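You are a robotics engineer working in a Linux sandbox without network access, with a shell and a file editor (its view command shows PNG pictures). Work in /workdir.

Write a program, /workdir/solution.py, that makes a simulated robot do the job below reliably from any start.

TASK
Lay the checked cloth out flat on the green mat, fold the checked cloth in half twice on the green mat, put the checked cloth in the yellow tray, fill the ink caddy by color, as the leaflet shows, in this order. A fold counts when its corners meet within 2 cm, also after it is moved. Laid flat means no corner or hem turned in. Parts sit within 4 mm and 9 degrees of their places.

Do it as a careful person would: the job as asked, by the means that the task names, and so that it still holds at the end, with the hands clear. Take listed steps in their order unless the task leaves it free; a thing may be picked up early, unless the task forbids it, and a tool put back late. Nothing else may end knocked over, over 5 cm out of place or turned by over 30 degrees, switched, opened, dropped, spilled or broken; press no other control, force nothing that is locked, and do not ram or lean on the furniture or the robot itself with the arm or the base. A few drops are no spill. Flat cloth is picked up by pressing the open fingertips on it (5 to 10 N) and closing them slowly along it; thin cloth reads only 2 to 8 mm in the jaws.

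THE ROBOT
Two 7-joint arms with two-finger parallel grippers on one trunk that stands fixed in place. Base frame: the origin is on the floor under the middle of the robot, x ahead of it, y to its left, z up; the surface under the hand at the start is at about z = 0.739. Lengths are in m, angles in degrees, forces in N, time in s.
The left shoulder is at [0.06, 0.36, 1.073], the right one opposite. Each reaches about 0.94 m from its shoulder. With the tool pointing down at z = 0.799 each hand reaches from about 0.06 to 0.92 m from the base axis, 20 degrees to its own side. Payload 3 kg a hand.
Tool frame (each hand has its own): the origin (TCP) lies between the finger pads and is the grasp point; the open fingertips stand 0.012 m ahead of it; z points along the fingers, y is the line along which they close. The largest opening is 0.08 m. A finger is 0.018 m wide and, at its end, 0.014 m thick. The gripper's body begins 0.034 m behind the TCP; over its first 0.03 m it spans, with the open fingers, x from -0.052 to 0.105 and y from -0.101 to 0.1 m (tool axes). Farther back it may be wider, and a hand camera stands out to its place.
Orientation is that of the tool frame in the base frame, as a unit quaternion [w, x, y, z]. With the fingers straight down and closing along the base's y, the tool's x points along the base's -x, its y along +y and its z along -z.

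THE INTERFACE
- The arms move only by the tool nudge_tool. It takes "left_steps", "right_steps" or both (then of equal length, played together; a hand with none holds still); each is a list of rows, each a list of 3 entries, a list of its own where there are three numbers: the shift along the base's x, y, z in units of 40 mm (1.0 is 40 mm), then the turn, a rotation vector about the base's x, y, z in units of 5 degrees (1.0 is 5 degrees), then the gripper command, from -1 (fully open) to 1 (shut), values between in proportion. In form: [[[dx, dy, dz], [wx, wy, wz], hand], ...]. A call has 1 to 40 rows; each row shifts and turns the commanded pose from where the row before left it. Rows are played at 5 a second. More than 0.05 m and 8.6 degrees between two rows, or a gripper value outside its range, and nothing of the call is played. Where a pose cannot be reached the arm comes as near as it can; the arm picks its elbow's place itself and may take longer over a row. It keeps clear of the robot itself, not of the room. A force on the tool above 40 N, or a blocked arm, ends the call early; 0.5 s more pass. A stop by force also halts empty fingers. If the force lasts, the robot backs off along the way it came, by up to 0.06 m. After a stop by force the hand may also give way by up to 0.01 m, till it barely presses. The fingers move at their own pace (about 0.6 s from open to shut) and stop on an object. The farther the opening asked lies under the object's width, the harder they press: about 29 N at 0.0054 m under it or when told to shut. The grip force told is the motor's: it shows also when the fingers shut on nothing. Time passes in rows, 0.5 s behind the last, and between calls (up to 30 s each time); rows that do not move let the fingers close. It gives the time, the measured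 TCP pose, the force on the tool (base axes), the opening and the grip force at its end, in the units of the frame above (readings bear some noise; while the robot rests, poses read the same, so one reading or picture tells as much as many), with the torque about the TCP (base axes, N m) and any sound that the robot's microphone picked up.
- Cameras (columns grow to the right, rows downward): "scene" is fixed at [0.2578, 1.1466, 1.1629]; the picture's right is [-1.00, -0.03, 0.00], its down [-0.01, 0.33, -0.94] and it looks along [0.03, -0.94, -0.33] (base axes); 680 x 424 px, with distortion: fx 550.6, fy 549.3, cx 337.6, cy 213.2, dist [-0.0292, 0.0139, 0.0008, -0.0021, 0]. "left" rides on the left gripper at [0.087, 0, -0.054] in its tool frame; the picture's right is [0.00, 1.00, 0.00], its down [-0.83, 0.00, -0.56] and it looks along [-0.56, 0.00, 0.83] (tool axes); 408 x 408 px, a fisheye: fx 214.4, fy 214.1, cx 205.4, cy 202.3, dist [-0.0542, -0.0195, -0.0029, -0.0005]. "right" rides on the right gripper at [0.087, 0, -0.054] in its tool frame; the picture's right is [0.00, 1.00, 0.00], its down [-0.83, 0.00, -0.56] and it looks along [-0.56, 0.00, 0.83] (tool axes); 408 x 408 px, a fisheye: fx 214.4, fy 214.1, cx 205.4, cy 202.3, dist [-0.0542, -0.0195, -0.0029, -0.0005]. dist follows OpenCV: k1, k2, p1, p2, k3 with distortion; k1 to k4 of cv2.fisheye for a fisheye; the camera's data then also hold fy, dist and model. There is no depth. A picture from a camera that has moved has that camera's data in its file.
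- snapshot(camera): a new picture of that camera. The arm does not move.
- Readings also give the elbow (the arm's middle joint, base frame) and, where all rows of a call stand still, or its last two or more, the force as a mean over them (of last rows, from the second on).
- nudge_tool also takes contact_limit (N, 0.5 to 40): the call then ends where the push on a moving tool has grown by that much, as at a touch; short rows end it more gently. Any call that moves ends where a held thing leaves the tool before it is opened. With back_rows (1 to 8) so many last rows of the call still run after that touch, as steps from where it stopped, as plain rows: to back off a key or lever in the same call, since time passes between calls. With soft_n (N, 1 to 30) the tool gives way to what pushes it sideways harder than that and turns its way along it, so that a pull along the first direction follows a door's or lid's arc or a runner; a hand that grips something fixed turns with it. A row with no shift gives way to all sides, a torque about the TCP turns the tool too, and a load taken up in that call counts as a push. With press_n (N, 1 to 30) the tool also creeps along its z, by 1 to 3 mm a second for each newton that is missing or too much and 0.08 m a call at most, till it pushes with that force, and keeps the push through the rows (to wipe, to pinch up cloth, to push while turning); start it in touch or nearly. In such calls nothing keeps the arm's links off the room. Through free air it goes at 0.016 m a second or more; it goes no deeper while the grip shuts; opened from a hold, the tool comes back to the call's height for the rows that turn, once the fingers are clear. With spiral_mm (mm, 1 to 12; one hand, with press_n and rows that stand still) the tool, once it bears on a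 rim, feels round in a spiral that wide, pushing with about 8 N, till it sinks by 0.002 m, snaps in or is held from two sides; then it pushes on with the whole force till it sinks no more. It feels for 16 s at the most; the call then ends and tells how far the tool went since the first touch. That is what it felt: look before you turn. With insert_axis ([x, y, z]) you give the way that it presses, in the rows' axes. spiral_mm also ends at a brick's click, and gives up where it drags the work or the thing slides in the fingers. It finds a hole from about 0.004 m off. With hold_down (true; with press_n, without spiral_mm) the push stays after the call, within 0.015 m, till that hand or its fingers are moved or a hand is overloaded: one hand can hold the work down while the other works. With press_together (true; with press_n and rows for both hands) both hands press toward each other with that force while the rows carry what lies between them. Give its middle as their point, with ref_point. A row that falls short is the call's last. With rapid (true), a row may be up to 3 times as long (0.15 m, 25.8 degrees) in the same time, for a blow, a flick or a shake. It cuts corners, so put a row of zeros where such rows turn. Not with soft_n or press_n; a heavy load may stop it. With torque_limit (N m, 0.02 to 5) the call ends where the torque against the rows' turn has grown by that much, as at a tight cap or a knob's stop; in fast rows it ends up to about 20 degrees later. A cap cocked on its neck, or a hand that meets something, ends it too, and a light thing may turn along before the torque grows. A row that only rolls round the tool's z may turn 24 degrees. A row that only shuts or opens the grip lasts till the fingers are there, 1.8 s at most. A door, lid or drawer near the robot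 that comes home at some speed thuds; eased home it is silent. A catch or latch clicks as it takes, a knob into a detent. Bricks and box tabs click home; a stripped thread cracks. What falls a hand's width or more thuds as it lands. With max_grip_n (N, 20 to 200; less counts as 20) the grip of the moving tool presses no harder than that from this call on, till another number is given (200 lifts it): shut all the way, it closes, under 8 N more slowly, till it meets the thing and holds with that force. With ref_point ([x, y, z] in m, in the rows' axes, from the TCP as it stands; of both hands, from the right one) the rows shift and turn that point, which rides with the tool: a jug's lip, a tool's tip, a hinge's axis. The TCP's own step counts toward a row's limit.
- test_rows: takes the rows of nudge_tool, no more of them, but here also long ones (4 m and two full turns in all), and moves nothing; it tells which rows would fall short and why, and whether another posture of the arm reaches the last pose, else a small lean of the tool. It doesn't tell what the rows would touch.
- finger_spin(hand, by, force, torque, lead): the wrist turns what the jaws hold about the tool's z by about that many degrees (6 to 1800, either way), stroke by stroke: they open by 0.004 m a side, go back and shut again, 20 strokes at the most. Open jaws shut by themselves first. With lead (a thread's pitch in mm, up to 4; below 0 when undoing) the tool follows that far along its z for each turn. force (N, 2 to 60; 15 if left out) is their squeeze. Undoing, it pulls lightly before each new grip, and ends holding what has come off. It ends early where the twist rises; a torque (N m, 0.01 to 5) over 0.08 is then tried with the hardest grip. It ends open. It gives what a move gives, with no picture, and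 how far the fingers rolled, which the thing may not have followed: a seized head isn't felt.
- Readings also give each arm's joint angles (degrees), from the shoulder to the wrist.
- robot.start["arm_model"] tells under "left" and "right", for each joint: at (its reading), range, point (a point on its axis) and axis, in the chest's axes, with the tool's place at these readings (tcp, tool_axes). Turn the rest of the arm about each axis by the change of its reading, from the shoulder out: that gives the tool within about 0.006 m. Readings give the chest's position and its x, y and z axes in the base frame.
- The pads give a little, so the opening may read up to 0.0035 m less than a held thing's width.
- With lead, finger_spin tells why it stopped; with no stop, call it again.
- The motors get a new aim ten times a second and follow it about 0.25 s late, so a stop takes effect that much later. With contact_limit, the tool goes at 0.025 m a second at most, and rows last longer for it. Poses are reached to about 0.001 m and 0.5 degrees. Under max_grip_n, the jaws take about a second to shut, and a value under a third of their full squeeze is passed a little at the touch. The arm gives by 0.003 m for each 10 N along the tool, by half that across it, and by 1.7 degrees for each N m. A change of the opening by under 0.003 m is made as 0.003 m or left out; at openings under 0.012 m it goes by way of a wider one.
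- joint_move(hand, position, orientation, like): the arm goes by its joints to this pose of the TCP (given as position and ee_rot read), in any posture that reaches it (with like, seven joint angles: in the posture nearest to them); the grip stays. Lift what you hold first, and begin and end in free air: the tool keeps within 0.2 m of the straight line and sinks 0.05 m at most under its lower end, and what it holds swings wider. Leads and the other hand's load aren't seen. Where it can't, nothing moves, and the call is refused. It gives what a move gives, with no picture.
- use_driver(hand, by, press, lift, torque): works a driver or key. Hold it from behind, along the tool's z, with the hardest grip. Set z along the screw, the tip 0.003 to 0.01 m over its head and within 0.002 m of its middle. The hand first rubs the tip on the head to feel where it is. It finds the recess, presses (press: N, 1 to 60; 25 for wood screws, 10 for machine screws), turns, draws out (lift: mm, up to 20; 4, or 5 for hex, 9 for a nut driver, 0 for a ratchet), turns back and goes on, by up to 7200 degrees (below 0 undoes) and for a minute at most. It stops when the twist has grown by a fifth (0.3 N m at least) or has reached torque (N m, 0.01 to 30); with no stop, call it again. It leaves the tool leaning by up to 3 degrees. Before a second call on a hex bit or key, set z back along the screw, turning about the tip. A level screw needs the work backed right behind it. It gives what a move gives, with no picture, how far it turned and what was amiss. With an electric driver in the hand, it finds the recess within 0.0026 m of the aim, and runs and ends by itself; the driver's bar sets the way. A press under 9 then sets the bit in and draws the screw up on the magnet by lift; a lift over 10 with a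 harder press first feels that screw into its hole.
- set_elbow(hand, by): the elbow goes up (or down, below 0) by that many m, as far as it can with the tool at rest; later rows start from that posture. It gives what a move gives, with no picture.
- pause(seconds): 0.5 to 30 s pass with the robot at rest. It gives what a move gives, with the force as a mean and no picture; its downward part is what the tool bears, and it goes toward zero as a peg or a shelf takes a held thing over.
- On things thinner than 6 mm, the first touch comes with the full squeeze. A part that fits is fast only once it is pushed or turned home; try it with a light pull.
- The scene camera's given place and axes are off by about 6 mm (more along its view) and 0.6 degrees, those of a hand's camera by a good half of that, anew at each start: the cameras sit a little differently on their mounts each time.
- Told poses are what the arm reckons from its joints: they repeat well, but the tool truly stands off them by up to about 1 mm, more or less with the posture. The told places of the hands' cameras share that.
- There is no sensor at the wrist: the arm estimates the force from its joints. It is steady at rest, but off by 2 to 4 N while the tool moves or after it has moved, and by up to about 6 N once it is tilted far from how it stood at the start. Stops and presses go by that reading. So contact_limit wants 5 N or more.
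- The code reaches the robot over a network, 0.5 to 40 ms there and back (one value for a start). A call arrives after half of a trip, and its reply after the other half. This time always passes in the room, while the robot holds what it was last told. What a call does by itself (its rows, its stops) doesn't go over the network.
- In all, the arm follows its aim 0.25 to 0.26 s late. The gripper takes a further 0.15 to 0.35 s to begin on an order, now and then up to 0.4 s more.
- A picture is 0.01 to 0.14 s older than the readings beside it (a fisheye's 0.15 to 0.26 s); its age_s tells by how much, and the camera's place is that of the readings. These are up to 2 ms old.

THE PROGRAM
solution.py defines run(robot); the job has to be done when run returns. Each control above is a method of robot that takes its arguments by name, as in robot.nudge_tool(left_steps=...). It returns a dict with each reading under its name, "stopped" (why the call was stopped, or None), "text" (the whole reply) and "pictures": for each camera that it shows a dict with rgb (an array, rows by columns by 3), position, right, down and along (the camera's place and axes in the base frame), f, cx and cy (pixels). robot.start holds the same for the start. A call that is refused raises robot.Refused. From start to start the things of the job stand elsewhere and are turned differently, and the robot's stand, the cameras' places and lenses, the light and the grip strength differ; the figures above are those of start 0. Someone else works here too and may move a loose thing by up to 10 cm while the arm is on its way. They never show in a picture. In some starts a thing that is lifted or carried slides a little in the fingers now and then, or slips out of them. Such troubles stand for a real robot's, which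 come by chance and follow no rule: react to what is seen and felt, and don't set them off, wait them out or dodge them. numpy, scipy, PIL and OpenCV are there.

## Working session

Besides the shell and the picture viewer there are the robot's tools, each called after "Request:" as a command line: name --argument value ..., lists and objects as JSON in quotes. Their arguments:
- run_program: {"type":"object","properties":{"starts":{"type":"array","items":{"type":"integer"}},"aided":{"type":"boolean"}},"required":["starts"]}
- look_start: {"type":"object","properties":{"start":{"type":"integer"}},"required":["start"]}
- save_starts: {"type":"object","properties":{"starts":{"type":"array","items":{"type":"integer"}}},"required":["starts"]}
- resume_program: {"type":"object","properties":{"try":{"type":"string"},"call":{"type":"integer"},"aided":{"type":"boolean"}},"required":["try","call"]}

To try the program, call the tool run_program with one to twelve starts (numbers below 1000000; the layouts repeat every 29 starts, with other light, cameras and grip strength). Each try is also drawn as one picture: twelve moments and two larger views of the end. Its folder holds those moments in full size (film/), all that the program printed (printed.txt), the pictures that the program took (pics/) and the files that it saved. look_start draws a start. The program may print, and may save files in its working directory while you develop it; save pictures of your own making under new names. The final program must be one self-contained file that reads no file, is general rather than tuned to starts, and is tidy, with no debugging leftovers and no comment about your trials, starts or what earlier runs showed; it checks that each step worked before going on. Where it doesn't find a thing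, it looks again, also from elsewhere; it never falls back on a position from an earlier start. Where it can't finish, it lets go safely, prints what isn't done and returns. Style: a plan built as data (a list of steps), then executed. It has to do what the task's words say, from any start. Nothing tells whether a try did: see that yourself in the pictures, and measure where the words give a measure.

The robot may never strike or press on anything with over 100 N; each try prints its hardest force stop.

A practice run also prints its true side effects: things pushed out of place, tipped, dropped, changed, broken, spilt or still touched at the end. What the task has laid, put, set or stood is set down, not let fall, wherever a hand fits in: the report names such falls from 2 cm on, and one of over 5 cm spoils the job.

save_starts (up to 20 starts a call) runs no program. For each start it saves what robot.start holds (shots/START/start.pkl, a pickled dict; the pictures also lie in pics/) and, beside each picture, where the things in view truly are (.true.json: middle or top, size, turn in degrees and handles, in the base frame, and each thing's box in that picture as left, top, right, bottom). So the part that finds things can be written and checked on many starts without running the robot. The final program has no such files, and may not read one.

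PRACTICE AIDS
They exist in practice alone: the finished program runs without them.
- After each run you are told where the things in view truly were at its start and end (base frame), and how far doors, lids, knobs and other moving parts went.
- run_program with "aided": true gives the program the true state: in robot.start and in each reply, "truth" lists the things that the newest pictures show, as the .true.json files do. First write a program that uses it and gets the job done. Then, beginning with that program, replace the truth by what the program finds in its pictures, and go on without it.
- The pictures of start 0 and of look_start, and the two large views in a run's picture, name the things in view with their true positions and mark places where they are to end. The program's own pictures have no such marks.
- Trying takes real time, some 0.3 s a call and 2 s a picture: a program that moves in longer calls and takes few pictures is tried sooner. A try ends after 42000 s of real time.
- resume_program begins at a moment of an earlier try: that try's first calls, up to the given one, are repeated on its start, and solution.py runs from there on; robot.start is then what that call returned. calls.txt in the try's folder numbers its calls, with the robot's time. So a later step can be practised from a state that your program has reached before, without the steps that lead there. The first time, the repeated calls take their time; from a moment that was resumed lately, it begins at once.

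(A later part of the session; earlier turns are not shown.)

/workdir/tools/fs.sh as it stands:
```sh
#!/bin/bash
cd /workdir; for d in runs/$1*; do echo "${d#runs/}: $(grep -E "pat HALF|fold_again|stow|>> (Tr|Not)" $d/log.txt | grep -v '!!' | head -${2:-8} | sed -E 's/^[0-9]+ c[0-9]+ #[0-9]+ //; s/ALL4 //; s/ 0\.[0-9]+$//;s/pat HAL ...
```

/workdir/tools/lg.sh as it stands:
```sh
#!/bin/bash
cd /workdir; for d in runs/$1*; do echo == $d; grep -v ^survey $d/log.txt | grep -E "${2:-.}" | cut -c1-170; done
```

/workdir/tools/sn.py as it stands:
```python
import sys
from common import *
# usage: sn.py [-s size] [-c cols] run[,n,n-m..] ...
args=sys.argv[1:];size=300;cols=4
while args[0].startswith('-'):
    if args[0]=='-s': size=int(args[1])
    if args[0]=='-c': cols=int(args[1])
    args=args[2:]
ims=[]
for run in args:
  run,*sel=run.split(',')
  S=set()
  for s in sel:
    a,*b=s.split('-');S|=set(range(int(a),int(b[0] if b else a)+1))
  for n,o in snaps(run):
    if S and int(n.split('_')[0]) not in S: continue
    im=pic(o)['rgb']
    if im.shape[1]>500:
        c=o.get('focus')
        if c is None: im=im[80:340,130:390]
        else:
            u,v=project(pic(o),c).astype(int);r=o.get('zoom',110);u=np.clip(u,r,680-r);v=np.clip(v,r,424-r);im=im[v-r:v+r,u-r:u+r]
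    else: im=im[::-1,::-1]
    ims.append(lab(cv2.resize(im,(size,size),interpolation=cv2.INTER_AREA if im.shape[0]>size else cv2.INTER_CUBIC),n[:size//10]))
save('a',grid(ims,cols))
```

Request:
run_program --starts '[3,11,13,19,22,23,24,25,26,6,27,123]' --aided true

```text
start 3: the program ran to its end; ended at 113 s after 72 calls; force stops 0; side effects: none; picture: runs/113_start3/film.png
truly, at the start (base frame, m): checked cloth middle [0.618, 0.273, 0.731], its own corners [[0.529, 0.449, 0.682], [0.5, 0.151, 0.663], [0.731, 0.099, 0.741], [0.784, 0.397, 0.738]], 86% lying open; green mat top [0.689, -0.094, 0.739], turned -97.0 degrees; yellow tray top [0.88, 0.222, 0.741], turned -109.0 degrees; pink ink cube middle [0.485, -0.4, 0.747], turned -158.0 degrees; pink dauber middle [0.611, -0.484, 0.763], turned 113.0 degrees; pink ink refill middle [0.617, -0.405, 0.767], turned 163.0 degrees; yellow ink cube middle [0.472, -0.463, 0.747], turned 125.0 degrees; yellow dauber middle [0.621, -0.361, 0.763], turned 176.0 degrees; yellow ink refill middle [0.545, -0.464, 0.767], turned 87.0 degrees; blue ink cube middle [0.533, -0.348, 0.747], turned -96.0 degrees; blue dauber middle [0.569, -0.409, 0.763], turned -173.0 degrees; blue ink refill middle [0.641, -0.309, 0.767], turned 3.0 degrees; yellow tray middle [0.88, 0.222, 0.751], turned -109.0 degrees; oak ink caddy middle [0.749, -0.428, 0.748], turned -97.0 degrees
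truly, at the end (base frame, m): checked cloth middle [0.667, -0.092, 0.74], its own corners [[0.492, 0.045, 0.737], [0.53, -0.255, 0.741], [0.831, -0.223, 0.74], [0.794, 0.076, 0.74]], 100% lying open; green mat top [0.689, -0.094, 0.739], turned -97.0 degrees; yellow tray top [0.88, 0.222, 0.741], turned -109.0 degrees; pink ink cube middle [0.485, -0.4, 0.747], turned -158.0 degrees; pink dauber middle [0.611, -0.484, 0.763], turned 113.0 degrees; pink ink refill middle [0.617, -0.405, 0.767], turned 163.0 degrees; yellow ink cube middle [0.472, -0.463, 0.747], turned 125.0 degrees; yellow dauber middle [0.621, -0.361, 0.763], turned 176.0 degrees; yellow ink refill middle [0.545, -0.464, 0.767], turned 87.0 degrees; blue ink cube middle [0.533, -0.348, 0.747], turned -96.0 degrees; blue dauber middle [0.569, -0.409, 0.763], turned -173.0 degrees; blue ink refill middle [0.641, -0.309, 0.767], turned 3.0 degrees; ink caddy leaflet middle [0.981, -0.297, 0.87], turned -95.0 degrees; yellow tray middle [0.88, 0.222, 0.751], turned -109.0 degrees; oak ink caddy middle [0.749, -0.428, 0.748], turned -97.0 degrees
Not done: lay the cloth out flat on the mat
Not done: fold the cloth in half
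Not done: fold the cloth in half again
Not done: put the cloth in the tray

start 11: the program ran to its end; ended at 299 s after 181 calls; force stops 0; side effects: none; picture: runs/113_start11/film.png
truly, at the start (base frame, m): checked cloth middle [0.451, 0.392, 0.727], its own corners [[0.341, 0.535, 0.66], [0.342, 0.234, 0.686], [0.607, 0.255, 0.735], [0.579, 0.556, 0.733]], 90% lying open; green mat top [0.561, 0.062, 0.734], turned -90.0 degrees; yellow tray top [0.708, 0.434, 0.736], turned -95.0 degrees; pink ink cube middle [0.409, -0.253, 0.742], turned -110.0 degrees; pink dauber middle [0.539, -0.321, 0.758], turned -89.0 degrees; pink ink refill middle [0.546, -0.223, 0.762], turned -165.0 degrees; yellow ink cube middle [0.428, -0.386, 0.742], turned -45.0 degrees; yellow dauber middle [0.524, -0.156, 0.759], turned 158.0 degrees; yellow ink refill middle [0.519, -0.278, 0.762], turned -167.0 degrees; blue ink cube middle [0.468, -0.154, 0.744], turned -49.0 degrees; blue dauber middle [0.49, -0.22, 0.758], turned -7.0 degrees; blue ink refill middle [0.426, -0.324, 0.762], turned 34.0 degrees; oak ink caddy middle [0.658, -0.263, 0.743], turned -90.0 degrees; yellow tray middle [0.708, 0.434, 0.746], turned -95.0 degrees; ink caddy leaflet middle [0.903, 0.0, 0.865], turned -94.0 degrees
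truly, at the end (base frame, m): checked cloth middle [0.711, 0.437, 0.742], its own corners [[0.631, 0.378, 0.737], [0.63, 0.375, 0.744], [0.633, 0.371, 0.743], [0.641, 0.377, 0.739]], 27% lying open; green mat top [0.561, 0.062, 0.734], turned -90.0 degrees; yellow tray top [0.708, 0.434, 0.736], turned -95.0 degrees; pink ink cube middle [0.409, -0.253, 0.742], turned -110.0 degrees; pink dauber middle [0.539, -0.321, 0.758], turned -89.0 degrees; pink ink refill middle [0.546, -0.223, 0.762], turned -165.0 degrees; yellow ink cube middle [0.428, -0.386, 0.742], turned -45.0 degrees; yellow dauber middle [0.524, -0.156, 0.759], turned 158.0 degrees; yellow ink refill middle [0.519, -0.278, 0.762], turned -167.0 degrees; blue ink cube middle [0.468, -0.154, 0.744], turned -49.0 degrees; blue dauber middle [0.49, -0.22, 0.758], turned -7.0 degrees; blue ink refill middle [0.426, -0.324, 0.762], turned 34.0 degrees; yellow tray middle [0.708, 0.434, 0.746], turned -95.0 degrees; folded blue baby t-shirt middle [0.557, 0.657, 0.761]; folded blue baby t-shirt middle [0.551, 0.65, 0.741]; oak ink caddy middle [0.658, -0.263, 0.743], turned -90.0 degrees

start 13: the program ran to its end; ended at 306 s after 182 calls; force stops 0; side effects: none; picture: runs/113_start13/film.png
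truly, at the start (base frame, m): checked cloth middle [0.529, 0.363, 0.742], its own corners [[0.438, 0.513, 0.67], [0.405, 0.214, 0.702], [0.671, 0.213, 0.748], [0.668, 0.512, 0.758]], 88% lying open; green mat top [0.602, 0.009, 0.749], turned -96.0 degrees; yellow tray top [0.83, 0.32, 0.751], turned -108.0 degrees; pink ink cube middle [0.415, -0.305, 0.758], turned -96.0 degrees; pink dauber middle [0.543, -0.331, 0.773], turned 84.0 degrees; pink ink refill middle [0.441, -0.215, 0.777], turned 162.0 degrees; yellow ink cube middle [0.399, -0.374, 0.758], turned -85.0 degrees; yellow dauber middle [0.48, -0.275, 0.773], turned -88.0 degrees; yellow ink refill middle [0.526, -0.389, 0.777], turned -98.0 degrees; blue ink cube middle [0.549, -0.235, 0.758], turned -131.0 degrees; blue dauber middle [0.466, -0.35, 0.773], turned 99.0 degrees; blue ink refill middle [0.542, -0.285, 0.777], turned -94.0 degrees; oak ink caddy middle [0.664, -0.325, 0.758], turned -96.0 degrees; ink caddy leaflet middle [0.946, -0.108, 0.88], turned -110.0 degrees; yellow tray middle [0.83, 0.32, 0.761], turned -108.0 degrees; folded blue baby t-shirt middle [0.663, 0.6, 0.776]
truly, at the end (base frame, m): checked cloth middle [0.831, 0.324, 0.761], its own corners [[0.746, 0.28, 0.754], [0.742, 0.287, 0.761], [0.745, 0.279, 0.761], [0.753, 0.281, 0.758]], 24% lying open; green mat top [0.602, 0.009, 0.749], turned -96.0 degrees; yellow tray top [0.83, 0.32, 0.751], turned -108.0 degrees; pink ink cube middle [0.415, -0.305, 0.758], turned -96.0 degrees; pink dauber middle [0.543, -0.331, 0.773], turned 84.0 degrees; pink ink refill middle [0.441, -0.215, 0.777], turned 162.0 degrees; yellow ink cube middle [0.399, -0.374, 0.758], turned -85.0 degrees; yellow dauber middle [0.48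, -0.275, 0.773], turned -88.0 degrees; yellow ink refill middle [0.526, -0.389, 0.777], turned -98.0 degrees; blue ink cube middle [0.549, -0.235, 0.758], turned -131.0 degrees; blue dauber middle [0.466, -0.35, 0.773], turned 99.0 degrees; blue ink refill middle [0.542, -0.285, 0.777], turned -94.0 degrees; yellow tray middle [0.83, 0.32, 0.761], turned -108.0 degrees; folded blue baby t-shirt middle [0.663, 0.6, 0.776]; folded blue baby t-shirt middle [0.657, 0.595, 0.757]; oak ink caddy middle [0.664, -0.325, 0.758], turned -96.0 degrees

start 19: the program ran to its end; ended at 321 s after 187 calls; force stops 0; side effects: none; picture: runs/113_start19/film.png
truly, at the start (base frame, m): checked cloth middle [0.389, 0.403, 0.744], its own corners [[0.286, 0.56, 0.686], [0.273, 0.258, 0.694], [0.532, 0.252, 0.752], [0.532, 0.555, 0.749]], 89% lying open; green mat top [0.485, 0.057, 0.75], turned -92.0 degrees; yellow tray top [0.645, 0.421, 0.752], turned -88.0 degrees; pink ink cube middle [0.439, -0.372, 0.759], turned -151.0 degrees; pink dauber middle [0.381, -0.353, 0.774], turned 102.0 degrees; pink ink refill middle [0.371, -0.181, 0.778], turned -151.0 degrees; yellow ink cube middle [0.309, -0.357, 0.759], turned 65.0 degrees; yellow dauber middle [0.334, -0.242, 0.774], turned -70.0 degrees; yellow ink refill middle [0.452, -0.316, 0.778], turned -88.0 degrees; blue ink cube middle [0.436, -0.196, 0.759], turned -20.0 degrees; blue dauber middle [0.405, -0.257, 0.774], turned 17.0 degrees; blue ink refill middle [0.323, -0.295, 0.778], turned -94.0 degrees; ink caddy leaflet middle [0.82, -0.124, 0.881], turned -91.0 degrees; yellow tray middle [0.645, 0.421, 0.762], turned -88.0 degrees; oak ink caddy middle [0.571, -0.271, 0.759],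 turned -92.0 degrees; folded blue baby t-shirt middle [0.502, 0.651, 0.777]
truly, at the end (base frame, m): checked cloth middle [0.649, 0.426, 0.759], its own corners [[0.585, 0.351, 0.753], [0.577, 0.356, 0.759], [0.582, 0.352, 0.759], [0.592, 0.354, 0.755]], 27% lying open; green mat top [0.485, 0.057, 0.75], turned -92.0 degrees; yellow tray top [0.645, 0.421, 0.752], turned -88.0 degrees; pink ink cube middle [0.439, -0.372, 0.759], turned -151.0 degrees; pink dauber middle [0.381, -0.353, 0.774], turned 102.0 degrees; pink ink refill middle [0.371, -0.181, 0.778], turned -151.0 degrees; yellow ink cube middle [0.309, -0.357, 0.759], turned 65.0 degrees; yellow dauber middle [0.334, -0.242, 0.774], turned -70.0 degrees; yellow ink refill middle [0.452, -0.316, 0.778], turned -88.0 degrees; blue ink cube middle [0.436, -0.196, 0.759], turned -20.0 degrees; blue dauber middle [0.405, -0.257, 0.774], turned 17.0 degrees; blue ink refill middle [0.323, -0.295, 0.778], turned -94.0 degrees; yellow tray middle [0.645, 0.421, 0.762], turned -88.0 degrees; folded blue baby t-shirt middle [0.502, 0.651, 0.777]; oak ink caddy middle [0.571, -0.271, 0.759], turned -92.0 degrees; folded blue baby t-shirt middle [0.496, 0.645, 0.758]

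start 22: the program ran to its end; ended at 129 s after 84 calls; force stops 0; side effects: none; picture: runs/113_start22/film.png
truly, at the start (base frame, m): checked cloth middle [0.555, 0.382, 0.74], its own corners [[0.46, 0.546, 0.683], [0.44, 0.245, 0.683], [0.686, 0.223, 0.746], [0.701, 0.505, 0.785]], 84% lying open; green mat top [0.638, -0.007, 0.747], turned -94.0 degrees; yellow tray top [0.858, 0.319, 0.749], turned -96.0 degrees; pink ink cube middle [0.549, -0.447, 0.755], turned -91.0 degrees; pink dauber middle [0.523, -0.394, 0.771], turned -88.0 degrees; pink ink refill middle [0.522, -0.336, 0.775], turned 89.0 degrees; yellow ink cube middle [0.47, -0.362, 0.755], turned -87.0 degrees; yellow dauber middle [0.472, -0.306, 0.771], turned 57.0 degrees; yellow ink refill middle [0.589, -0.343, 0.775], turned 35.0 degrees; blue ink cube middle [0.468, -0.233, 0.755], turned 143.0 degrees; blue dauber middle [0.531, -0.281, 0.771], turned 110.0 degrees; blue ink refill middle [0.58, -0.226, 0.775], turned -64.0 degrees; oak ink caddy middle [0.711, -0.338, 0.756], turned -94.0 degrees; yellow tray middle [0.858, 0.319, 0.759], turned -96.0 degrees
truly, at the end (base frame, m): checked cloth middle [0.641, 0.023, 0.748], its own corners [[0.5, 0.192, 0.748], [0.479, -0.105, 0.748], [0.775, -0.113, 0.748], [0.801, 0.155, 0.748]], 97% lying open; green mat top [0.638, -0.007, 0.747], turned -94.0 degrees; yellow tray top [0.858, 0.319, 0.749], turned -96.0 degrees; pink ink cube middle [0.549, -0.447, 0.755], turned -91.0 degrees; pink dauber middle [0.523, -0.394, 0.771], turned -88.0 degrees; pink ink refill middle [0.522, -0.336, 0.775], turned 89.0 degrees; yellow ink cube middle [0.47, -0.362, 0.755], turned -87.0 degrees; yellow dauber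 middle [0.472, -0.306, 0.771], turned 57.0 degrees; yellow ink refill middle [0.589, -0.343, 0.775], turned 35.0 degrees; blue ink cube middle [0.468, -0.233, 0.755], turned 143.0 degrees; blue dauber middle [0.531, -0.281, 0.771], turned 110.0 degrees; blue ink refill middle [0.58, -0.226, 0.775], turned -64.0 degrees; ink caddy leaflet middle [0.977, -0.165, 0.877], turned -103.0 degrees; yellow tray middle [0.858, 0.319, 0.759], turned -96.0 degrees; oak ink caddy middle [0.711, -0.338, 0.756], turned -94.0 degrees
Not done: lay the cloth out flat on the mat
Not done: fold the cloth in half
Not done: fold the cloth in half again
Not done: put the cloth in the tray

start 23: the program ran to its end; ended at 339 s after 197 calls; force stops 0; side effects: none; picture: runs/113_start23/film.png
truly, at the start (base frame, m): checked cloth middle [0.569, 0.365, 0.735], its own corners [[0.473, 0.538, 0.688], [0.459, 0.238, 0.665], [0.692, 0.203, 0.744], [0.729, 0.493, 0.74]], 84% lying open; green mat top [0.659, 0.003, 0.741], turned -94.0 degrees; yellow tray top [0.811, 0.342, 0.743], turned -112.0 degrees; pink ink cube middle [0.482, -0.318, 0.75], turned -151.0 degrees; pink dauber middle [0.555, -0.312, 0.765], turned -165.0 degrees; pink ink refill middle [0.604, -0.219, 0.769], turned -169.0 degrees; yellow ink cube middle [0.606, -0.39, 0.75], turned 59.0 degrees; yellow dauber middle [0.571, -0.264, 0.765], turned -89.0 degrees; yellow ink refill middle [0.615, -0.311, 0.769], turned -88.0 degrees; blue ink cube middle [0.485, -0.254, 0.75], turned -158.0 degrees; blue dauber middle [0.452, -0.39, 0.765], turned 48.0 degrees; blue ink refill middle [0.532, -0.364, 0.769], turned 153.0 degrees; oak ink caddy middle [0.735, -0.327, 0.75], turned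 -94.0 degrees; yellow tray middle [0.811, 0.342, 0.753], turned -112.0 degrees
truly, at the end (base frame, m): checked cloth middle [0.81, 0.352, 0.753], its own corners [[0.721, 0.322, 0.744], [0.717, 0.323, 0.75], [0.717, 0.319, 0.749], [0.728, 0.322, 0.746]], 24% lying open; green mat top [0.659, 0.003, 0.741], turned -94.0 degrees; yellow tray top [0.811, 0.342, 0.743], turned -112.0 degrees; pink ink cube middle [0.482, -0.318, 0.75], turned -151.0 degrees; pink dauber middle [0.555, -0.312, 0.765], turned -165.0 degrees; pink ink refill middle [0.604, -0.219, 0.769], turned -169.0 degrees; yellow ink cube middle [0.606, -0.39, 0.75], turned 59.0 degrees; yellow dauber middle [0.571, -0.264, 0.765], turned -89.0 degrees; yellow ink refill middle [0.615, -0.311, 0.769], turned -88.0 degrees; blue ink cube middle [0.485, -0.254, 0.75], turned -158.0 degrees; blue dauber middle [0.452, -0.39, 0.765], turned 48.0 degrees; blue ink refill middle [0.532, -0.364, 0.769], turned 153.0 degrees; yellow tray middle [0.811, 0.342, 0.753], turned -112.0 degrees; folded blue baby t-shirt middle [0.692, 0.597, 0.768]; folded blue baby t-shirt middle [0.686, 0.591, 0.749]; oak ink caddy middle [0.735, -0.327, 0.75], turned -94.0 degrees

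start 24: the program ran to its end; ended at 291 s after 180 calls; force stops 0; side effects: none; picture: runs/113_start24/film.png
truly, at the start (base frame, m): checked cloth middle [0.474, 0.545, 0.732], its own corners [[0.362, 0.702, 0.679], [0.363, 0.402, 0.676], [0.615, 0.395, 0.736], [0.613, 0.676, 0.775]], 86% lying open; green mat top [0.578, 0.161, 0.737], turned -90.0 degrees; yellow tray top [0.745, 0.515, 0.739], turned -67.0 degrees; pink ink cube middle [0.438, -0.167, 0.745], turned 47.0 degrees; pink dauber middle [0.504, -0.212, 0.761], turned -37.0 degrees; pink ink refill middle [0.557, -0.242, 0.765], turned -138.0 degrees; yellow ink cube middle [0.428, -0.227, 0.745], turned -90.0 degrees; yellow dauber middle [0.471, -0.086, 0.761], turned -54.0 degrees; yellow ink refill middle [0.442, -0.27, 0.765], turned -177.0 degrees; blue ink cube middle [0.412, -0.095, 0.745], turned 92.0 degrees; blue dauber middle [0.528, -0.151, 0.761], turned 28.0 degrees; blue ink refill middle [0.49, -0.262, 0.765], turned 158.0 degrees; oak ink caddy middle [0.673, -0.164, 0.746], turned -90.0 degrees; ink caddy leaflet middle [0.892, -0.029, 0.868], turned -94.0 degrees
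truly, at the end (base frame, m): checked cloth middle [0.744, 0.518, 0.748], its own corners [[0.71, 0.425, 0.74], [0.708, 0.428, 0.747], [0.71, 0.43, 0.745], [0.716, 0.432, 0.742]], 26% lying open; green mat top [0.578, 0.161, 0.737], turned -90.0 degrees; yellow tray top [0.745, 0.515, 0.739], turned -67.0 degrees; pink ink cube middle [0.438, -0.167, 0.745], turned 47.0 degrees; pink dauber middle [0.504, -0.212, 0.761], turned -37.0 degrees; pink ink refill middle [0.557, -0.242, 0.765], turned -138.0 degrees; yellow ink cube middle [0.428, -0.227, 0.745], turned -90.0 degrees; yellow dauber middle [0.471, -0.086, 0.761], turned -54.0 degrees; yellow ink refill middle [0.442, -0.27, 0.765], turned -177.0 degrees; blue ink cube middle [0.412, -0.095, 0.745], turned 92.0 degrees; blue dauber middle [0.528, -0.151, 0.761], turned 28.0 degrees; blue ink refill middle [0.49, -0.262, 0.765], turned 158.0 degrees; yellow tray middle [0.745, 0.515, 0.749], turned -67.0 degrees; folded blue baby t-shirt middle [0.578, 0.756, 0.764]; folded blue baby t-shirt middle [0.573, 0.75, 0.744]; oak ink caddy middle [0.673, -0.164, 0.746], turned -90.0 degrees

start 25: the program ran to its end; ended at 307 s after 183 calls; force stops 0; side effects: none; picture: runs/113_start25/film.png
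truly, at the start (base frame, m): checked cloth middle [0.455, 0.471, 0.741], its own corners [[0.359, 0.631, 0.682], [0.341, 0.33, 0.685], [0.593, 0.323, 0.746], [0.602, 0.613, 0.754]], 81% lying open; green mat top [0.544, 0.116, 0.745], turned -93.0 degrees; yellow tray top [0.68, 0.477, 0.747], turned -96.0 degrees; pink ink cube middle [0.466, -0.245, 0.754], turned 39.0 degrees; pink dauber middle [0.475, -0.304, 0.769], turned 162.0 degrees; pink ink refill middle [0.508, -0.152, 0.773], turned -44.0 degrees; yellow ink cube middle [0.407, -0.191, 0.754], turned -12.0 degrees; yellow dauber middle [0.457, -0.104, 0.769], turned -129.0 degrees; yellow ink refill middle [0.461, -0.165, 0.773], turned -160.0 degrees; blue ink cube middle [0.38, -0.128, 0.754], turned 27.0 degrees; blue dauber middle [0.381, -0.25, 0.769], turned 158.0 degrees; blue ink refill middle [0.578, -0.114, 0.767], turned -75.0 degrees; oak ink caddy middle [0.621, -0.214, 0.754], turned -93.0 degrees; ink caddy leaflet middle [0.833, -0.09, 0.876], turned -97.0 degrees; yellow tray middle [0.68, 0.477, 0.757], turned -96.0 degrees
truly, at the end (base frame, m): checked cloth middle [0.679, 0.474, 0.755], its own corners [[0.599, 0.409, 0.748], [0.595, 0.42, 0.757], [0.6, 0.419, 0.755], [0.61, 0.41, 0.75]], 26% lying open; green mat top [0.544, 0.116, 0.745], turned -93.0 degrees; yellow tray top [0.68, 0.477, 0.747], turned -96.0 degrees; pink ink cube middle [0.466, -0.245, 0.754], turned 39.0 degrees; pink dauber middle [0.475, -0.304, 0.769], turned 162.0 degrees; pink ink refill middle [0.508, -0.152, 0.773], turned -44.0 degrees; yellow ink cube middle [0.407, -0.191, 0.754], turned -12.0 degrees; yellow dauber middle [0.457, -0.104, 0.769], turned -129.0 degrees; yellow ink refill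 middle [0.461, -0.165, 0.773], turned -160.0 degrees; blue ink cube middle [0.38, -0.128, 0.754], turned 27.0 degrees; blue dauber middle [0.381, -0.25, 0.769], turned 158.0 degrees; blue ink refill middle [0.578, -0.114, 0.767], turned -75.0 degrees; yellow tray middle [0.68, 0.477, 0.757], turned -96.0 degrees; folded blue baby t-shirt middle [0.575, 0.71, 0.772]; folded blue baby t-shirt middle [0.569, 0.704, 0.753]; oak ink caddy middle [0.621, -0.214, 0.754], turned -93.0 degrees

start 26: the program ran to its end; ended at 309 s after 183 calls; force stops 0; side effects: none; picture: runs/113_start26/film.png
truly, at the start (base frame, m): checked cloth middle [0.394, 0.458, 0.737], its own corners [[0.274, 0.605, 0.68], [0.306, 0.305, 0.676], [0.548, 0.322, 0.747], [0.519, 0.623, 0.745]], 85% lying open; green mat top [0.545, 0.117, 0.746], turned -84.0 degrees; yellow tray top [0.726, 0.465, 0.748], turned -116.0 degrees; pink ink cube middle [0.457, -0.342, 0.754], turned -34.0 degrees; pink dauber middle [0.512, -0.288, 0.77], turned -55.0 degrees; pink ink refill middle [0.548, -0.208, 0.774], turned -167.0 degrees; yellow ink cube middle [0.426, -0.269, 0.754], turned -28.0 degrees; yellow dauber middle [0.499, -0.143, 0.77], turned -63.0 degrees; yellow ink refill middle [0.551, -0.151, 0.774], turned 86.0 degrees; blue ink cube middle [0.422, -0.158, 0.754], turned 155.0 degrees; blue dauber middle [0.508, -0.227, 0.77], turned -87.0 degrees; blue ink refill middle [0.566, -0.264, 0.774], turned 89.0 degrees; oak ink caddy middle [0.677, -0.196, 0.755], turned -84.0 degrees; yellow tray middle [0.726, 0.465, 0.758], turned -116.0 degrees; ink caddy leaflet middle [0.917, 0.018, 0.876], turned -92.0 degrees; folded blue baby t-shirt middle [0.477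, 0.707, 0.772]
truly, at the end (base frame, m): checked cloth middle [0.734, 0.469, 0.758], its own corners [[0.64, 0.444, 0.749], [0.642, 0.44, 0.755], [0.646, 0.438, 0.753], [0.647, 0.444, 0.75]], 23% lying open; green mat top [0.545, 0.117, 0.746], turned -84.0 degrees; yellow tray top [0.726, 0.465, 0.748], turned -116.0 degrees; pink ink cube middle [0.457, -0.342, 0.754], turned -34.0 degrees; pink dauber middle [0.512, -0.288, 0.77], turned -55.0 degrees; pink ink refill middle [0.548, -0.208, 0.774], turned -167.0 degrees; yellow ink cube middle [0.426, -0.269, 0.754], turned -28.0 degrees; yellow dauber middle [0.499, -0.143, 0.77], turned -63.0 degrees; yellow ink refill middle [0.551, -0.151, 0.774], turned 86.0 degrees; blue ink cube middle [0.422, -0.158, 0.754], turned 155.0 degrees; blue dauber middle [0.508, -0.227, 0.77], turned -87.0 degrees; blue ink refill middle [0.566, -0.264, 0.774], turned 89.0 degrees; yellow tray middle [0.726, 0.465, 0.758], turned -116.0 degrees; oak ink caddy middle [0.677, -0.196, 0.755], turned -84.0 degrees; folded blue baby t-shirt middle [0.477, 0.707, 0.772]; folded blue baby t-shirt middle [0.472, 0.7, 0.753]

start 6: the program ran to its end; ended at 148 s after 90 calls; force stops 0; side effects: baby pile was pushed out of place; picture: runs/113_start6/film.png
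truly, at the start (base frame, m): checked cloth middle [0.413, 0.317, 0.746], its own corners [[0.307, 0.489, 0.702], [0.297, 0.188, 0.68], [0.542, 0.165, 0.745], [0.566, 0.449, 0.773]], 85% lying open; green mat top [0.51, -0.067, 0.746], turned -91.0 degrees; yellow tray top [0.617, 0.305, 0.748], turned -87.0 degrees; pink ink cube middle [0.368, -0.371, 0.755], turned -98.0 degrees; pink dauber middle [0.377, -0.446, 0.77], turned -134.0 degrees; pink ink refill middle [0.33, -0.445, 0.774], turned -1.0 degrees; yellow ink cube middle [0.348, -0.503, 0.755], turned -151.0 degrees; yellow dauber middle [0.419, -0.314, 0.77], turned 52.0 degrees; yellow ink refill middle [0.481, -0.384, 0.774], turned -70.0 degrees; blue ink cube middle [0.358, -0.312, 0.755], turned -106.0 degrees; blue dauber middle [0.422, -0.389, 0.77], turned -96.0 degrees; blue ink refill middle [0.466, -0.46, 0.774], turned -135.0 degrees; oak ink caddy middle [0.6, -0.395, 0.755], turned -91.0 degrees; yellow tray middle [0.617, 0.305, 0.758], turned -87.0 degrees; ink caddy leaflet middle [0.859, -0.218, 0.877], turned -87.0 degrees
truly, at the end (base frame, m): checked cloth middle [0.502, -0.061, 0.749], its own corners [[0.351, 0.083, 0.747], [0.368, -0.22, 0.748], [0.668, -0.177, 0.747], [0.587, 0.107, 0.762]], 91% lying open; green mat top [0.51, -0.067, 0.746], turned -91.0 degrees; yellow tray top [0.618, 0.297, 0.748], turned -84.0 degrees; pink ink cube middle [0.368, -0.371, 0.755], turned -98.0 degrees; pink dauber middle [0.377, -0.446, 0.77], turned -134.0 degrees; pink ink refill middle [0.33, -0.445, 0.774], turned -1.0 degrees; yellow ink cube middle [0.348, -0.503, 0.755], turned -151.0 degrees; yellow dauber middle [0.419, -0.314, 0.77], turned 52.0 degrees; yellow ink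 refill middle [0.481, -0.384, 0.774], turned -70.0 degrees; blue ink cube middle [0.358, -0.312, 0.755], turned -106.0 degrees; blue dauber middle [0.422, -0.389, 0.77], turned -96.0 degrees; blue ink refill middle [0.466, -0.46, 0.774], turned -135.0 degrees; folded blue baby t-shirt middle [0.502, 0.123, 0.756]; ink caddy leaflet middle [0.859, -0.218, 0.877], turned -87.0 degrees; folded blue baby t-shirt middle [0.508, 0.512, 0.754]; yellow tray middle [0.618, 0.297, 0.758], turned -84.0 degrees
Not done: lay the cloth out flat on the mat
Not done: fold the cloth in half
Not done: fold the cloth in half again
Not done: put the cloth in the tray

start 27: the program ran to its end; ended at 125 s after 78 calls; force stops 0; side effects: baby pile was pushed out of place; picture: runs/113_start27/film.png
truly, at the start (base frame, m): checked cloth middle [0.368, 0.375, 0.742], its own corners [[0.249, 0.534, 0.694], [0.27, 0.235, 0.673], [0.504, 0.224, 0.759], [0.505, 0.52, 0.773]], 84% lying open; green mat top [0.503, 0.004, 0.744], turned -86.0 degrees; yellow tray top [0.578, 0.362, 0.746], turned -82.0 degrees; pink ink cube middle [0.365, -0.332, 0.753], turned -92.0 degrees; pink dauber middle [0.48, -0.395, 0.768], turned 132.0 degrees; pink ink refill middle [0.43, -0.412, 0.772], turned -156.0 degrees; yellow ink cube middle [0.369, -0.382, 0.753], turned -85.0 degrees; yellow dauber middle [0.466, -0.258, 0.768], turned 137.0 degrees; yellow ink refill middle [0.507, -0.309, 0.772], turned 1.0 degrees; blue ink cube middle [0.377, -0.279, 0.753], turned 12.0 degrees; blue dauber middle [0.444, -0.32, 0.768], turned -63.0 degrees; blue ink refill middle [0.386, -0.23, 0.772], turned 88.0 degrees; yellow tray middle [0.578, 0.362, 0.756], turned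 -82.0 degrees; oak ink caddy middle [0.622, -0.314, 0.753], turned -86.0 degrees; ink caddy leaflet middle [0.85, -0.132, 0.875], turned -78.0 degrees; folded blue baby t-shirt middle [0.46, 0.597, 0.771]
truly, at the end (base frame, m): checked cloth middle [0.568, 0.025, 0.75], its own corners [[0.464, 0.011, 0.746], [0.388, -0.069, 0.747], [0.685, -0.127, 0.745], [0.699, 0.168, 0.753]], 77% lying open; green mat top [0.503, 0.004, 0.744], turned -86.0 degrees; yellow tray top [0.649, 0.381, 0.746], turned -56.0 degrees; pink ink cube middle [0.365, -0.332, 0.753], turned -92.0 degrees; pink dauber middle [0.48, -0.395, 0.768], turned 132.0 degrees; pink ink refill middle [0.43, -0.412, 0.772], turned -156.0 degrees; yellow ink cube middle [0.369, -0.382, 0.753], turned -85.0 degrees; yellow dauber middle [0.466, -0.258, 0.768], turned 137.0 degrees; yellow ink refill middle [0.507, -0.309, 0.772], turned 1.0 degrees; blue ink cube middle [0.377, -0.279, 0.753], turned 12.0 degrees; blue dauber middle [0.444, -0.32, 0.768], turned -63.0 degrees; blue ink refill middle [0.386, -0.23, 0.772], turned 88.0 degrees; folded blue baby t-shirt middle [0.62, 0.176, 0.756]; ink caddy leaflet middle [0.85, -0.132, 0.875], turned -78.0 degrees; oak ink caddy middle [0.622, -0.314, 0.753], turned -86.0 degrees; yellow tray middle [0.649, 0.381, 0.756], turned -56.0 degrees
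Not done: lay the cloth out flat on the mat
Not done: fold the cloth in half
Not done: fold the cloth in half again
Not done: put the cloth in the tray

start 123: the program ran to its end; ended at 118 s after 74 calls; force stops 0; side effects: none; picture: runs/113_start123/film.png
truly, at the start (base frame, m): checked cloth middle [0.627, 0.322, 0.735], its own corners [[0.534, 0.498, 0.689], [0.515, 0.198, 0.665], [0.743, 0.151, 0.744], [0.79, 0.45, 0.742]], 86% lying open; green mat top [0.715, -0.021, 0.743], turned -94.0 degrees; yellow tray top [0.883, 0.296, 0.745], turned -95.0 degrees; pink ink cube middle [0.62, -0.446, 0.752], turned -3.0 degrees; pink dauber middle [0.556, -0.293, 0.767], turned -155.0 degrees; pink ink refill middle [0.558, -0.361, 0.771], turned -154.0 degrees; yellow ink cube middle [0.538, -0.417, 0.752], turned -50.0 degrees; yellow dauber middle [0.646, -0.24, 0.767], turned 27.0 degrees; yellow ink refill middle [0.625, -0.372, 0.771], turned -96.0 degrees; blue ink cube middle [0.67, -0.396, 0.752], turned -172.0 degrees; blue dauber middle [0.661, -0.32, 0.767], turned 61.0 degrees; blue ink refill middle [0.673, -0.448, 0.771], turned -91.0 degrees; yellow tray middle [0.883, 0.296, 0.755], turned -95.0 degrees
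truly, at the end (base frame, m): checked cloth middle [0.699, 0.0, 0.744], its own corners [[0.536, 0.15, 0.744], [0.55, -0.152, 0.746], [0.852, -0.144, 0.744], [0.84, 0.158, 0.744]], 100% lying open; green mat top [0.715, -0.021, 0.743], turned -94.0 degrees; yellow tray top [0.883, 0.296, 0.745], turned -95.0 degrees; pink ink cube middle [0.62, -0.446, 0.752], turned -3.0 degrees; pink dauber middle [0.556, -0.293, 0.767], turned -155.0 degrees; pink ink refill middle [0.558, -0.361, 0.771], turned -154.0 degrees; yellow ink cube middle [0.538, -0.417, 0.752], turned -50.0 degrees; yellow dauber middle [0.646, -0.24, 0.767], turned 27.0 degrees; yellow ink refill middle [0.625, -0.372, 0.771], turned -96.0 degrees; blue ink cube middle [0.67, -0.396, 0.752], turned -172.0 degrees; blue dauber middle [0.661, -0.32, 0.767], turned 61.0 degrees; blue ink refill middle [0.673, -0.448, 0.771], turned -91.0 degrees; ink caddy leaflet middle [1.033, -0.088, 0.874], turned -102.0 degrees; yellow tray middle [0.883, 0.296, 0.755], turned -95.0 degrees; oak ink caddy middle [0.787, -0.352, 0.752], turned -94.0 degrees
Not done: lay the cloth out flat on the mat
Not done: fold the cloth in half
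Not done: fold the cloth in half again
Not done: put the cloth in the tray
```

```bash
cd /workdir && tools/fs.sh 113; tools/lg.sh 113 'slide sides|Done: lay' | cut -c1-80 | awk '/^==/{printf "\n%s: ",$2;next}{printf "%s%s%s%s %s %s| ",$6,$7,$8,$9,$11,$12}'
```

```text
113_start11: H (11,3,-2 -1,-6,-1) top 13|Q 13 (1,3,-1 -8,9,-5 -5,-1,-7) top 29|T 12 (3,-4,-1 11,3,-5 1,3,-7) top 26
113_start123: >> Not done: lay the cloth out flat on the mat|>> Not done: fold the cloth in half|>> Not done: fold the cloth in half again|>> Not done: put the cloth in the tray
113_start13: H (10,4,-2 -3,-5,-1) top 12|Q 11 (2,2,-1 -5,10,-4 0,0,-7) top 22|T 13 (5,-7,0 12,-2,-3 6,-5,-7) top 32
113_start19: H (8,3,-2 -1,-2,-1) top 15|Q 13 (4,4,-1 -1,12,-5 2,4,-7) top 29|T 16 (5,-4,0 15,-3,-4 8,-5,-6) top 26
113_start22: >> Not done: lay the cloth out flat on the mat|>> Not done: fold the cloth in half|>> Not done: fold the cloth in half again|>> Not done: put the cloth in the tray
113_start23: H (10,3,-2 -5,-6,-1) top 12|Q 12 (1,0,-2 -5,10,-5 -2,1,-7) top 20|T 12 (1,-4,-1 11,3,-4 4,1,-6) top 30
113_start24: H (9,5,-1 -4,-8,-1) top 13|Q 9 (-1,3,-2 -1,7,-6 4,-1,-7) top 24|T 10 (3,1,-2 9,1,-5 1,-4,-7) top 26
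113_start25: H (10,3,-2 -4,-12,-2) top 15|Q 13 (-3,2,-3 3,11,-6 6,0,-8) top 25|T 19 (5,0,-2 16,-8,-7 5,-11,-9) top 27
113_start26: H (6,5,-1 -3,-11,-1) top 12|Q 10 (-2,3,-1 -7,0,-5 -3,-6,-6) top 22|T 9 (4,0,-2 3,6,-5 -4,3,-6) top 32
113_start27: >> Not done: lay the cloth out flat on the mat|>> Not done: fold the cloth in half|>> Not done: fold the cloth in half again|>> Not done: put the cloth in the tray
113_start3: >> Not done: lay the cloth out flat on the mat|>> Not done: fold the cloth in half|>> Not done: fold the cloth in half again|>> Not done: put the cloth in the tray
113_start6: >> Not done: lay the cloth out flat on the mat|>> Not done: fold the cloth in half|>> Not done: fold the cloth in half again|>> Not done: put the cloth in the tray

runs/113_start11: [301,302,303,303] 3 1.0| [302,302,304,299] 6 1.0| outflatonthe  | 
runs/113_start123: [267,302,247,302] 5 0.87| [301,303,300,302] 4 1.0| 
runs/113_start13: [237,298,268,301] 6 0.84| outflatonthe  | 
runs/113_start19: [257,302,268,303] 5 0.9| outflatonthe  | 
runs/113_start22: [228,297,251,269] 24 0.7| [226,292,253,255] 24 0.68| 
runs/113_start23: [226,297,244,301] 5 0.75| [232,301,244,301] 5 0.77| outflatonthe  | 
runs/113_start24: [229,299,257,301] 7 0.81| outflatonthe  | 
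runs/113_start25: [228,298,261,300] 8 0.79| [266,299,302,301] 5 0.99| [299,301,301,294] 8 1.0| outflatonthe  | 
runs/113_start26: [226,296,257,302] 5 0.75| [296,302,302,294] 7 1.0| outflatonthe  | 
runs/113_start27: [227,301,245,285] 22 0.75| [255,298,300,299] 18 0.97| 
runs/113_start3: [228,299,247,303] 8 0.75| [266,300,301,302] 5 0.99| 
runs/113_start6: [242,302,235,277] 30 0.71| [240,302,241,291] 29 0.73| [241,298,298,298] 18 0.93| 
```

```bash
cd /workdir && for s in 3 123 22 23; do tools/lg.sh 113_start$s | head -19 | grep -v 'Not done' | cut -c1-110; done; cd tools; python3 sn.py -s 330 -c 5 $(for s in 3 123; do echo 113_start$s,$(ls ../runs/113_start$s | grep ^snap | tail -1 | cut -c5-7); done) 113_start22,$(ls ../runs/113_start22 | grep -E '^snap.*(look)' | cut -c5-7 | paste -sd,)
```

```text
== runs/113_start3
>> Done: find the mat and the table's edge
   sight [12] at [-78,350] size [216,294] yaw -2.2 area 0.70 gaps [1,4,8,12]
59 c39 #13 slide sides [228, 299, 247, 303] top 8 0.75
   sight [14] at [-93,300] size [188,297] yaw 5.5 area 0.61 gaps [10,15,2,6]
84 c53 #15 slide sides [266, 300, 301, 302] top 5 0.99
   sight [16] at [-24,7] size [177,299] yaw 12.7 area 0.55 gaps [6,51,4,2]
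103 c65 #17 slide 11.6 11.9 sides [303, 302, 302, 301] top 4 1.0
   sight [18, 19] at [-21,-1] size [302,301] yaw 11.9 area 1.00 gaps [7,15,1,1]
== runs/113_start123
>> Done: find the mat and the table's edge
   sight [12] at [-78,326] size [215,293] yaw -3.4 area 0.70 gaps [1,5,12,4]
63 c40 #13 slide sides [267, 302, 247, 302] top 5 0.87
   sight [14] at [-78,151] size [217,296] yaw -3.6 area 0.71 gaps [2,6,12,6]
86 c54 #15 slide sides [301, 303, 300, 302] top 4 1.0
   sight [16] at [-37,20] size [247,300] yaw 4.5 area 0.81 gaps [3,11,23,3]
108 c67 #17 slide 11.9 sides [304, 302, 302, 302] top 4 1.0
   sight [18, 19] at [-15,20] size [297,300] yaw 5.7 area 0.98 gaps [5,21,10,2]
== runs/113_start22
>> Done: find the mat and the table's edge
   sight [12] at [-77,381] size [218,295] yaw 0.1 area 0.71 gaps [4,3,3,7]
60 c39 #13 slide sides [228, 297, 251, 269] top 24 0.7
   sight [14] at [-92,315] size [195,269] yaw 8.6 area 0.57 gaps [12,23,5,0]
   sight [15] at [-92,317] size [194,267] yaw 8.0 area 0.57 gaps [16,21,8,3]
77 c52 #16 slide sides [226, 292, 253, 255] top 24 0.68
   sight [17] at [-94,303] size [192,262] yaw 9.6 area 0.55 gaps [10,25,5,1]
99 c65 #18 slide 11.9 sides [258, 299, 240, 265] top 20 0.77
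   sight [19] at [-78,48] size [216,276] yaw -3.0 area 0.66 gaps [2,1,8,2]
118 c77 #20 slide 11.9 sides [303, 297, 296, 269] top 17 0.97
   sight [21, 22] at [1,35] size [301,286] yaw -1.4 area 0.95 gaps [3,7,1,1]
== runs/113_start23
>> Done: find the mat and the table's edge
   sight [12] at [-78,351] size [216,292] yaw -3.3 area 0.70 gaps [1,5,9,6]
58 c38 #13 slide sides [226, 297, 244, 301] top 5 0.75
   sight [14] at [-93,301] size [189,298] yaw 5.6 area 0.61 gaps [13,16,2,7]
77 c50 #15 slide sides [232, 301, 244, 301] top 5 0.77
   sight [16] at [-89,48] size [193,303] yaw 2.0 area 0.64 gaps [14,8,1,9]
101 c64 #17 slide 11.5 sides [264, 300, 301, 302] top 4 0.99
   sight [18] at [-28,7] size [184,299] yaw 12.1 area 0.59 gaps [5,42,2,3]
123 c77 #19 slide 11.8 11.5 sides [298, 303, 302, 296] top 6 1.0
   sight [20, 21] at [6,29] size [297,300] yaw -0.7 area 0.99 gaps [4,5,1,6]
>> Done: lay the cloth out flat on the mat
   sight [22, 23] at [5,28] size [300,301] yaw -0.4 area 1.00 gaps [4,5,0,7]
   sight [24] at [6,34] size [296,284] yaw -1.0 area 0.81 gaps [3,5,72,54]
   sight [25] at [5,-24] size [298,189] yaw -1.8 area 0.69 gaps [11,3,1,10]
162 c100 #26 pinch 2.2 2.2 sides [262, 302, 268, 296] top 30 0.9
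174 c106 #27 let_go HALF [[10,3,-2],[-7,-6,-2]] top 15 0.51
192 c113 #28 pat HALF [[10,3,-2],[-5,-6,-1]] top 12 0.51
   sight [29, 30] at [-56,32] size [149,297] yaw -0.1 area 0.50 gaps [1,5,2,4]
```

View /workdir/v/a.png

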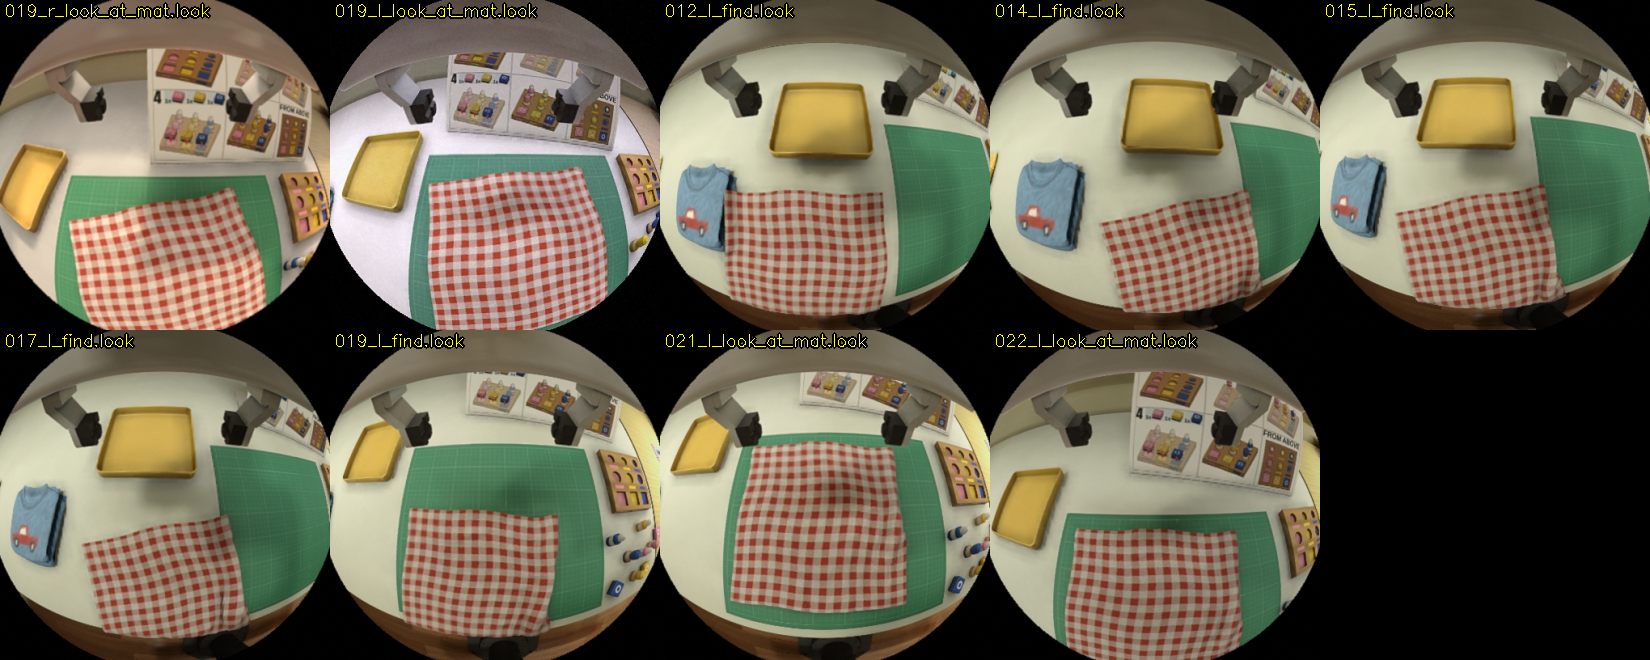

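```bash
cd /workdir && for s in 3 123; do grep -E "square_up.*slide" runs/113_start$s/moves.txt | grep press_n | cut -c1-900; done; grep -E "push_over" runs/113_start22/moves.txt | grep press_n | cut -c1-400;  grep press_n runs/112_start22/moves.txt | cut -c1-300; grep '!!' runs/113_start3/log.txt runs/113_start123/log.txt
```

```text
101.7 93 lay_flat.square_up._w.slide {'press_n': 5} ('left', 12, array([0.8281, 0.0444, 0.7555]), array([0.8276, 0.0442, 0.7558]), '0.2', 0.0116, 0.0, [0.3, 3.5, 0.1], [14.9, 71.8, 11.1, 57.9, -2.8, 30.6, -22.8]) ('right', 12, array([ 0.8041, -0.1993,  0.7531]), array([ 0.8037, -0.1992,  0.7527]), '0.2', 0.0117, 0.0, [-1.5, -0.2, 6.2], [8.7, 64.8, 5.5, 63.7, -6.3, 51.7, -38.3]) []
107.1 92 lay_flat.square_up._w.slide {'press_n': 5} ('left', 8, array([0.8487, 0.1226, 0.7602]), array([0.8489, 0.122 , 0.7609]), '0.3', 0.0119, 0.1, [-0.4, 1.1, 0.3], [5.4, 71.1, 16.9, 59.2, -10.6, 33.3, -22.5]) ('right', 8, array([ 0.8317, -0.1229,  0.7589]), array([ 0.8307, -0.1228,  0.7593]), '0.4', 0.0123, 0.1, [-1.6, -0.6, 1.2], [11.3, 68.8, 8.8, 59.1, -6.6, 41.2, -12.7]) []
57.5 43 lay_flat.push_over_step._w.slide {'press_n': 5} ('left', 5, array([0.535 , 0.2859, 0.7585]), array([0.5355, 0.2858, 0.7583]), '0.2', 0.07, 0.0, [0.7, 1.9, 6.8], [-14.4, 29.3, 18.3, 136.9, -31.2, 17.4, -52.1]) []
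59.5 48 lay_flat.push_over_step._w.slide {'press_n': 5} ('left', 7, array([0.5307, 0.2238, 0.7583]), array([0.5303, 0.2258, 0.7583]), '0.3', 0.07, 0.0, [-0.3, 4.8, 7.5], [-7.5, 30.0, 18.7, 135.4, -31.1, 18.5, -45.3]) []
75.0 63 lay_flat.push_over_step._w.slide {'press_n': 5} ('left', 5, array([0.5304, 0.2423, 0.7589]), array([0.5306, 0.2423, 0.7585]), '0.2', 0.07, 0.0, [-0.7, 0.8, 5.0], [-9.9, 29.7, 19.0, 136.1, -31.3, 17.9, -47.2]) []
76.6 66 lay_flat.push_over_step._w.slide {'press_n': 5} ('left', 5, array([0.5291, 0.2236, 0.7585]), array([0.5294, 0.2255, 0.7585]), '0.4', 0.07, 0.3, [-0.5, 5.3, 4.1], [-7.8, 30.0, 19.0, 135.4, -31.3, 18.7, -45.2]) []
58.0 42 <module>._w.run.push {'press_n': 5} ('left', 7, array([0.5299, 0.2802, 0.7588]), array([0.5302, 0.2808, 0.7585]), '0.4', 0.0663, 0.2, [0.8, 1.4, 2.1], [-13.5, 28.8, 18.0, 137.7, -30.6, 17.0, -50.4]) []
60.3 49 <module>._w.run.push {'press_n': 5} ('left', 8, array([0.5361, 0.2246, 0.7585]), array([0.536 , 0.2265, 0.7586]), '0.2', 0.0663, 0.2, [0.5, 6.1, 4.4], [-7.4, 30.5, 18.6, 134.4, -29.9, 18.9, -44.5]) []
62.0 53 <module>._w.run.push {'press_n': 5} ('left', 6, array([0.5448, 0.2203, 0.7586]), array([0.5448, 0.2194, 0.7583]), '0.3', 0.07, 0.0, [-1.4, 5.1, 4.8], [-8.3, 31.8, 20.1, 132.1, -31.7, 20.8, -51.0]) []
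```

```bash
cd /workdir && for s in 3 123; do grep survey runs/113_start$s/log.txt | grep -oE "\) 0\.7[0-9]+"; grep -E "square_up|_w.slide.land" runs/113_start$s/moves.txt | tail -5 | cut -c1-520; done; for s in 22 24 51 53; do grep press_n runs/112_start$s/moves.txt | head -1 | grep -oE "', 0\.0[0-9]+"; done
```

```text
) 0.7382
92.2 80 square_up.travel.move.glide {} ('left', 14, array([0.7027, 0.1002, 0.8736]), array([0.7026, 0.1008, 0.8732]), '0.1', 0.0801, 0.1, [-0.3, 3.7, -2.2], [6.8, 34.0, 15.3, 110.0, 0.2, 16.7, -23.8]) ('right', 14, array([ 0.7406, -0.2455,  0.8712]), array([ 0.7399, -0.2459,  0.8718]), '0.1', 0.0799, 0.1, [-1.1, 0.5, -1.5], [4.4, 38.1, 6.1, 93.6, -5.0, 48.6, -40.8]) []
101.7 93 lay_flat.square_up._w.slide {'press_n': 5} ('left', 12, array([0.8281, 0.0444, 0.7555]), array([0.8276, 0.0442, 0.7558]), '0.2', 0.0116, 0.0, [0.3, 3.5, 0.1], [14.9, 71.8, 11.1, 57.9, -2.8, 30.6, -22.8]) ('right', 12, array([ 0.8041, -0.1993,  0.7531]), array([ 0.8037, -0.1992,  0.7527]), '0.2', 0.0117, 0.0, [-1.5, -0.2, 6.2], [8.7, 64.8, 5.5, 63.7, -6.3, 51.7, -38.3]) []
) 0.7425
97.6 80 square_up.travel.move.glide {} ('left', 12, array([0.7697, 0.1774, 0.8778]), array([0.7701, 0.1764, 0.8777]), '0.1', 0.0798, 0.1, [-0.2, 0.0, -0.7], [-5.8, 41.1, 21.6, 97.6, -9.0, 26.1, -23.3]) ('right', 12, array([ 0.7719, -0.1723,  0.8771]), array([ 0.7719, -0.1723,  0.8767]), '0.2', 0.0123, 0.1, [-0.5, -1.2, 0.4], [5.3, 41.3, 10.5, 91.3, -5.2, 36.7, -14.1]) []
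107.1 92 lay_flat.square_up._w.slide {'press_n': 5} ('left', 8, array([0.8487, 0.1226, 0.7602]), array([0.8489, 0.122 , 0.7609]), '0.3', 0.0119, 0.1, [-0.4, 1.1, 0.3], [5.4, 71.1, 16.9, 59.2, -10.6, 33.3, -22.5]) ('right', 8, array([ 0.8317, -0.1229,  0.7589]), array([ 0.8307, -0.1228,  0.7593]), '0.4', 0.0123, 0.1, [-1.6, -0.6, 1.2], [11.3, 68.8, 8.8, 59.1, -6.6, 41.2, -12.7]) []
', 0.0663
', 0.0698
', 0.0649
', 0.07
```

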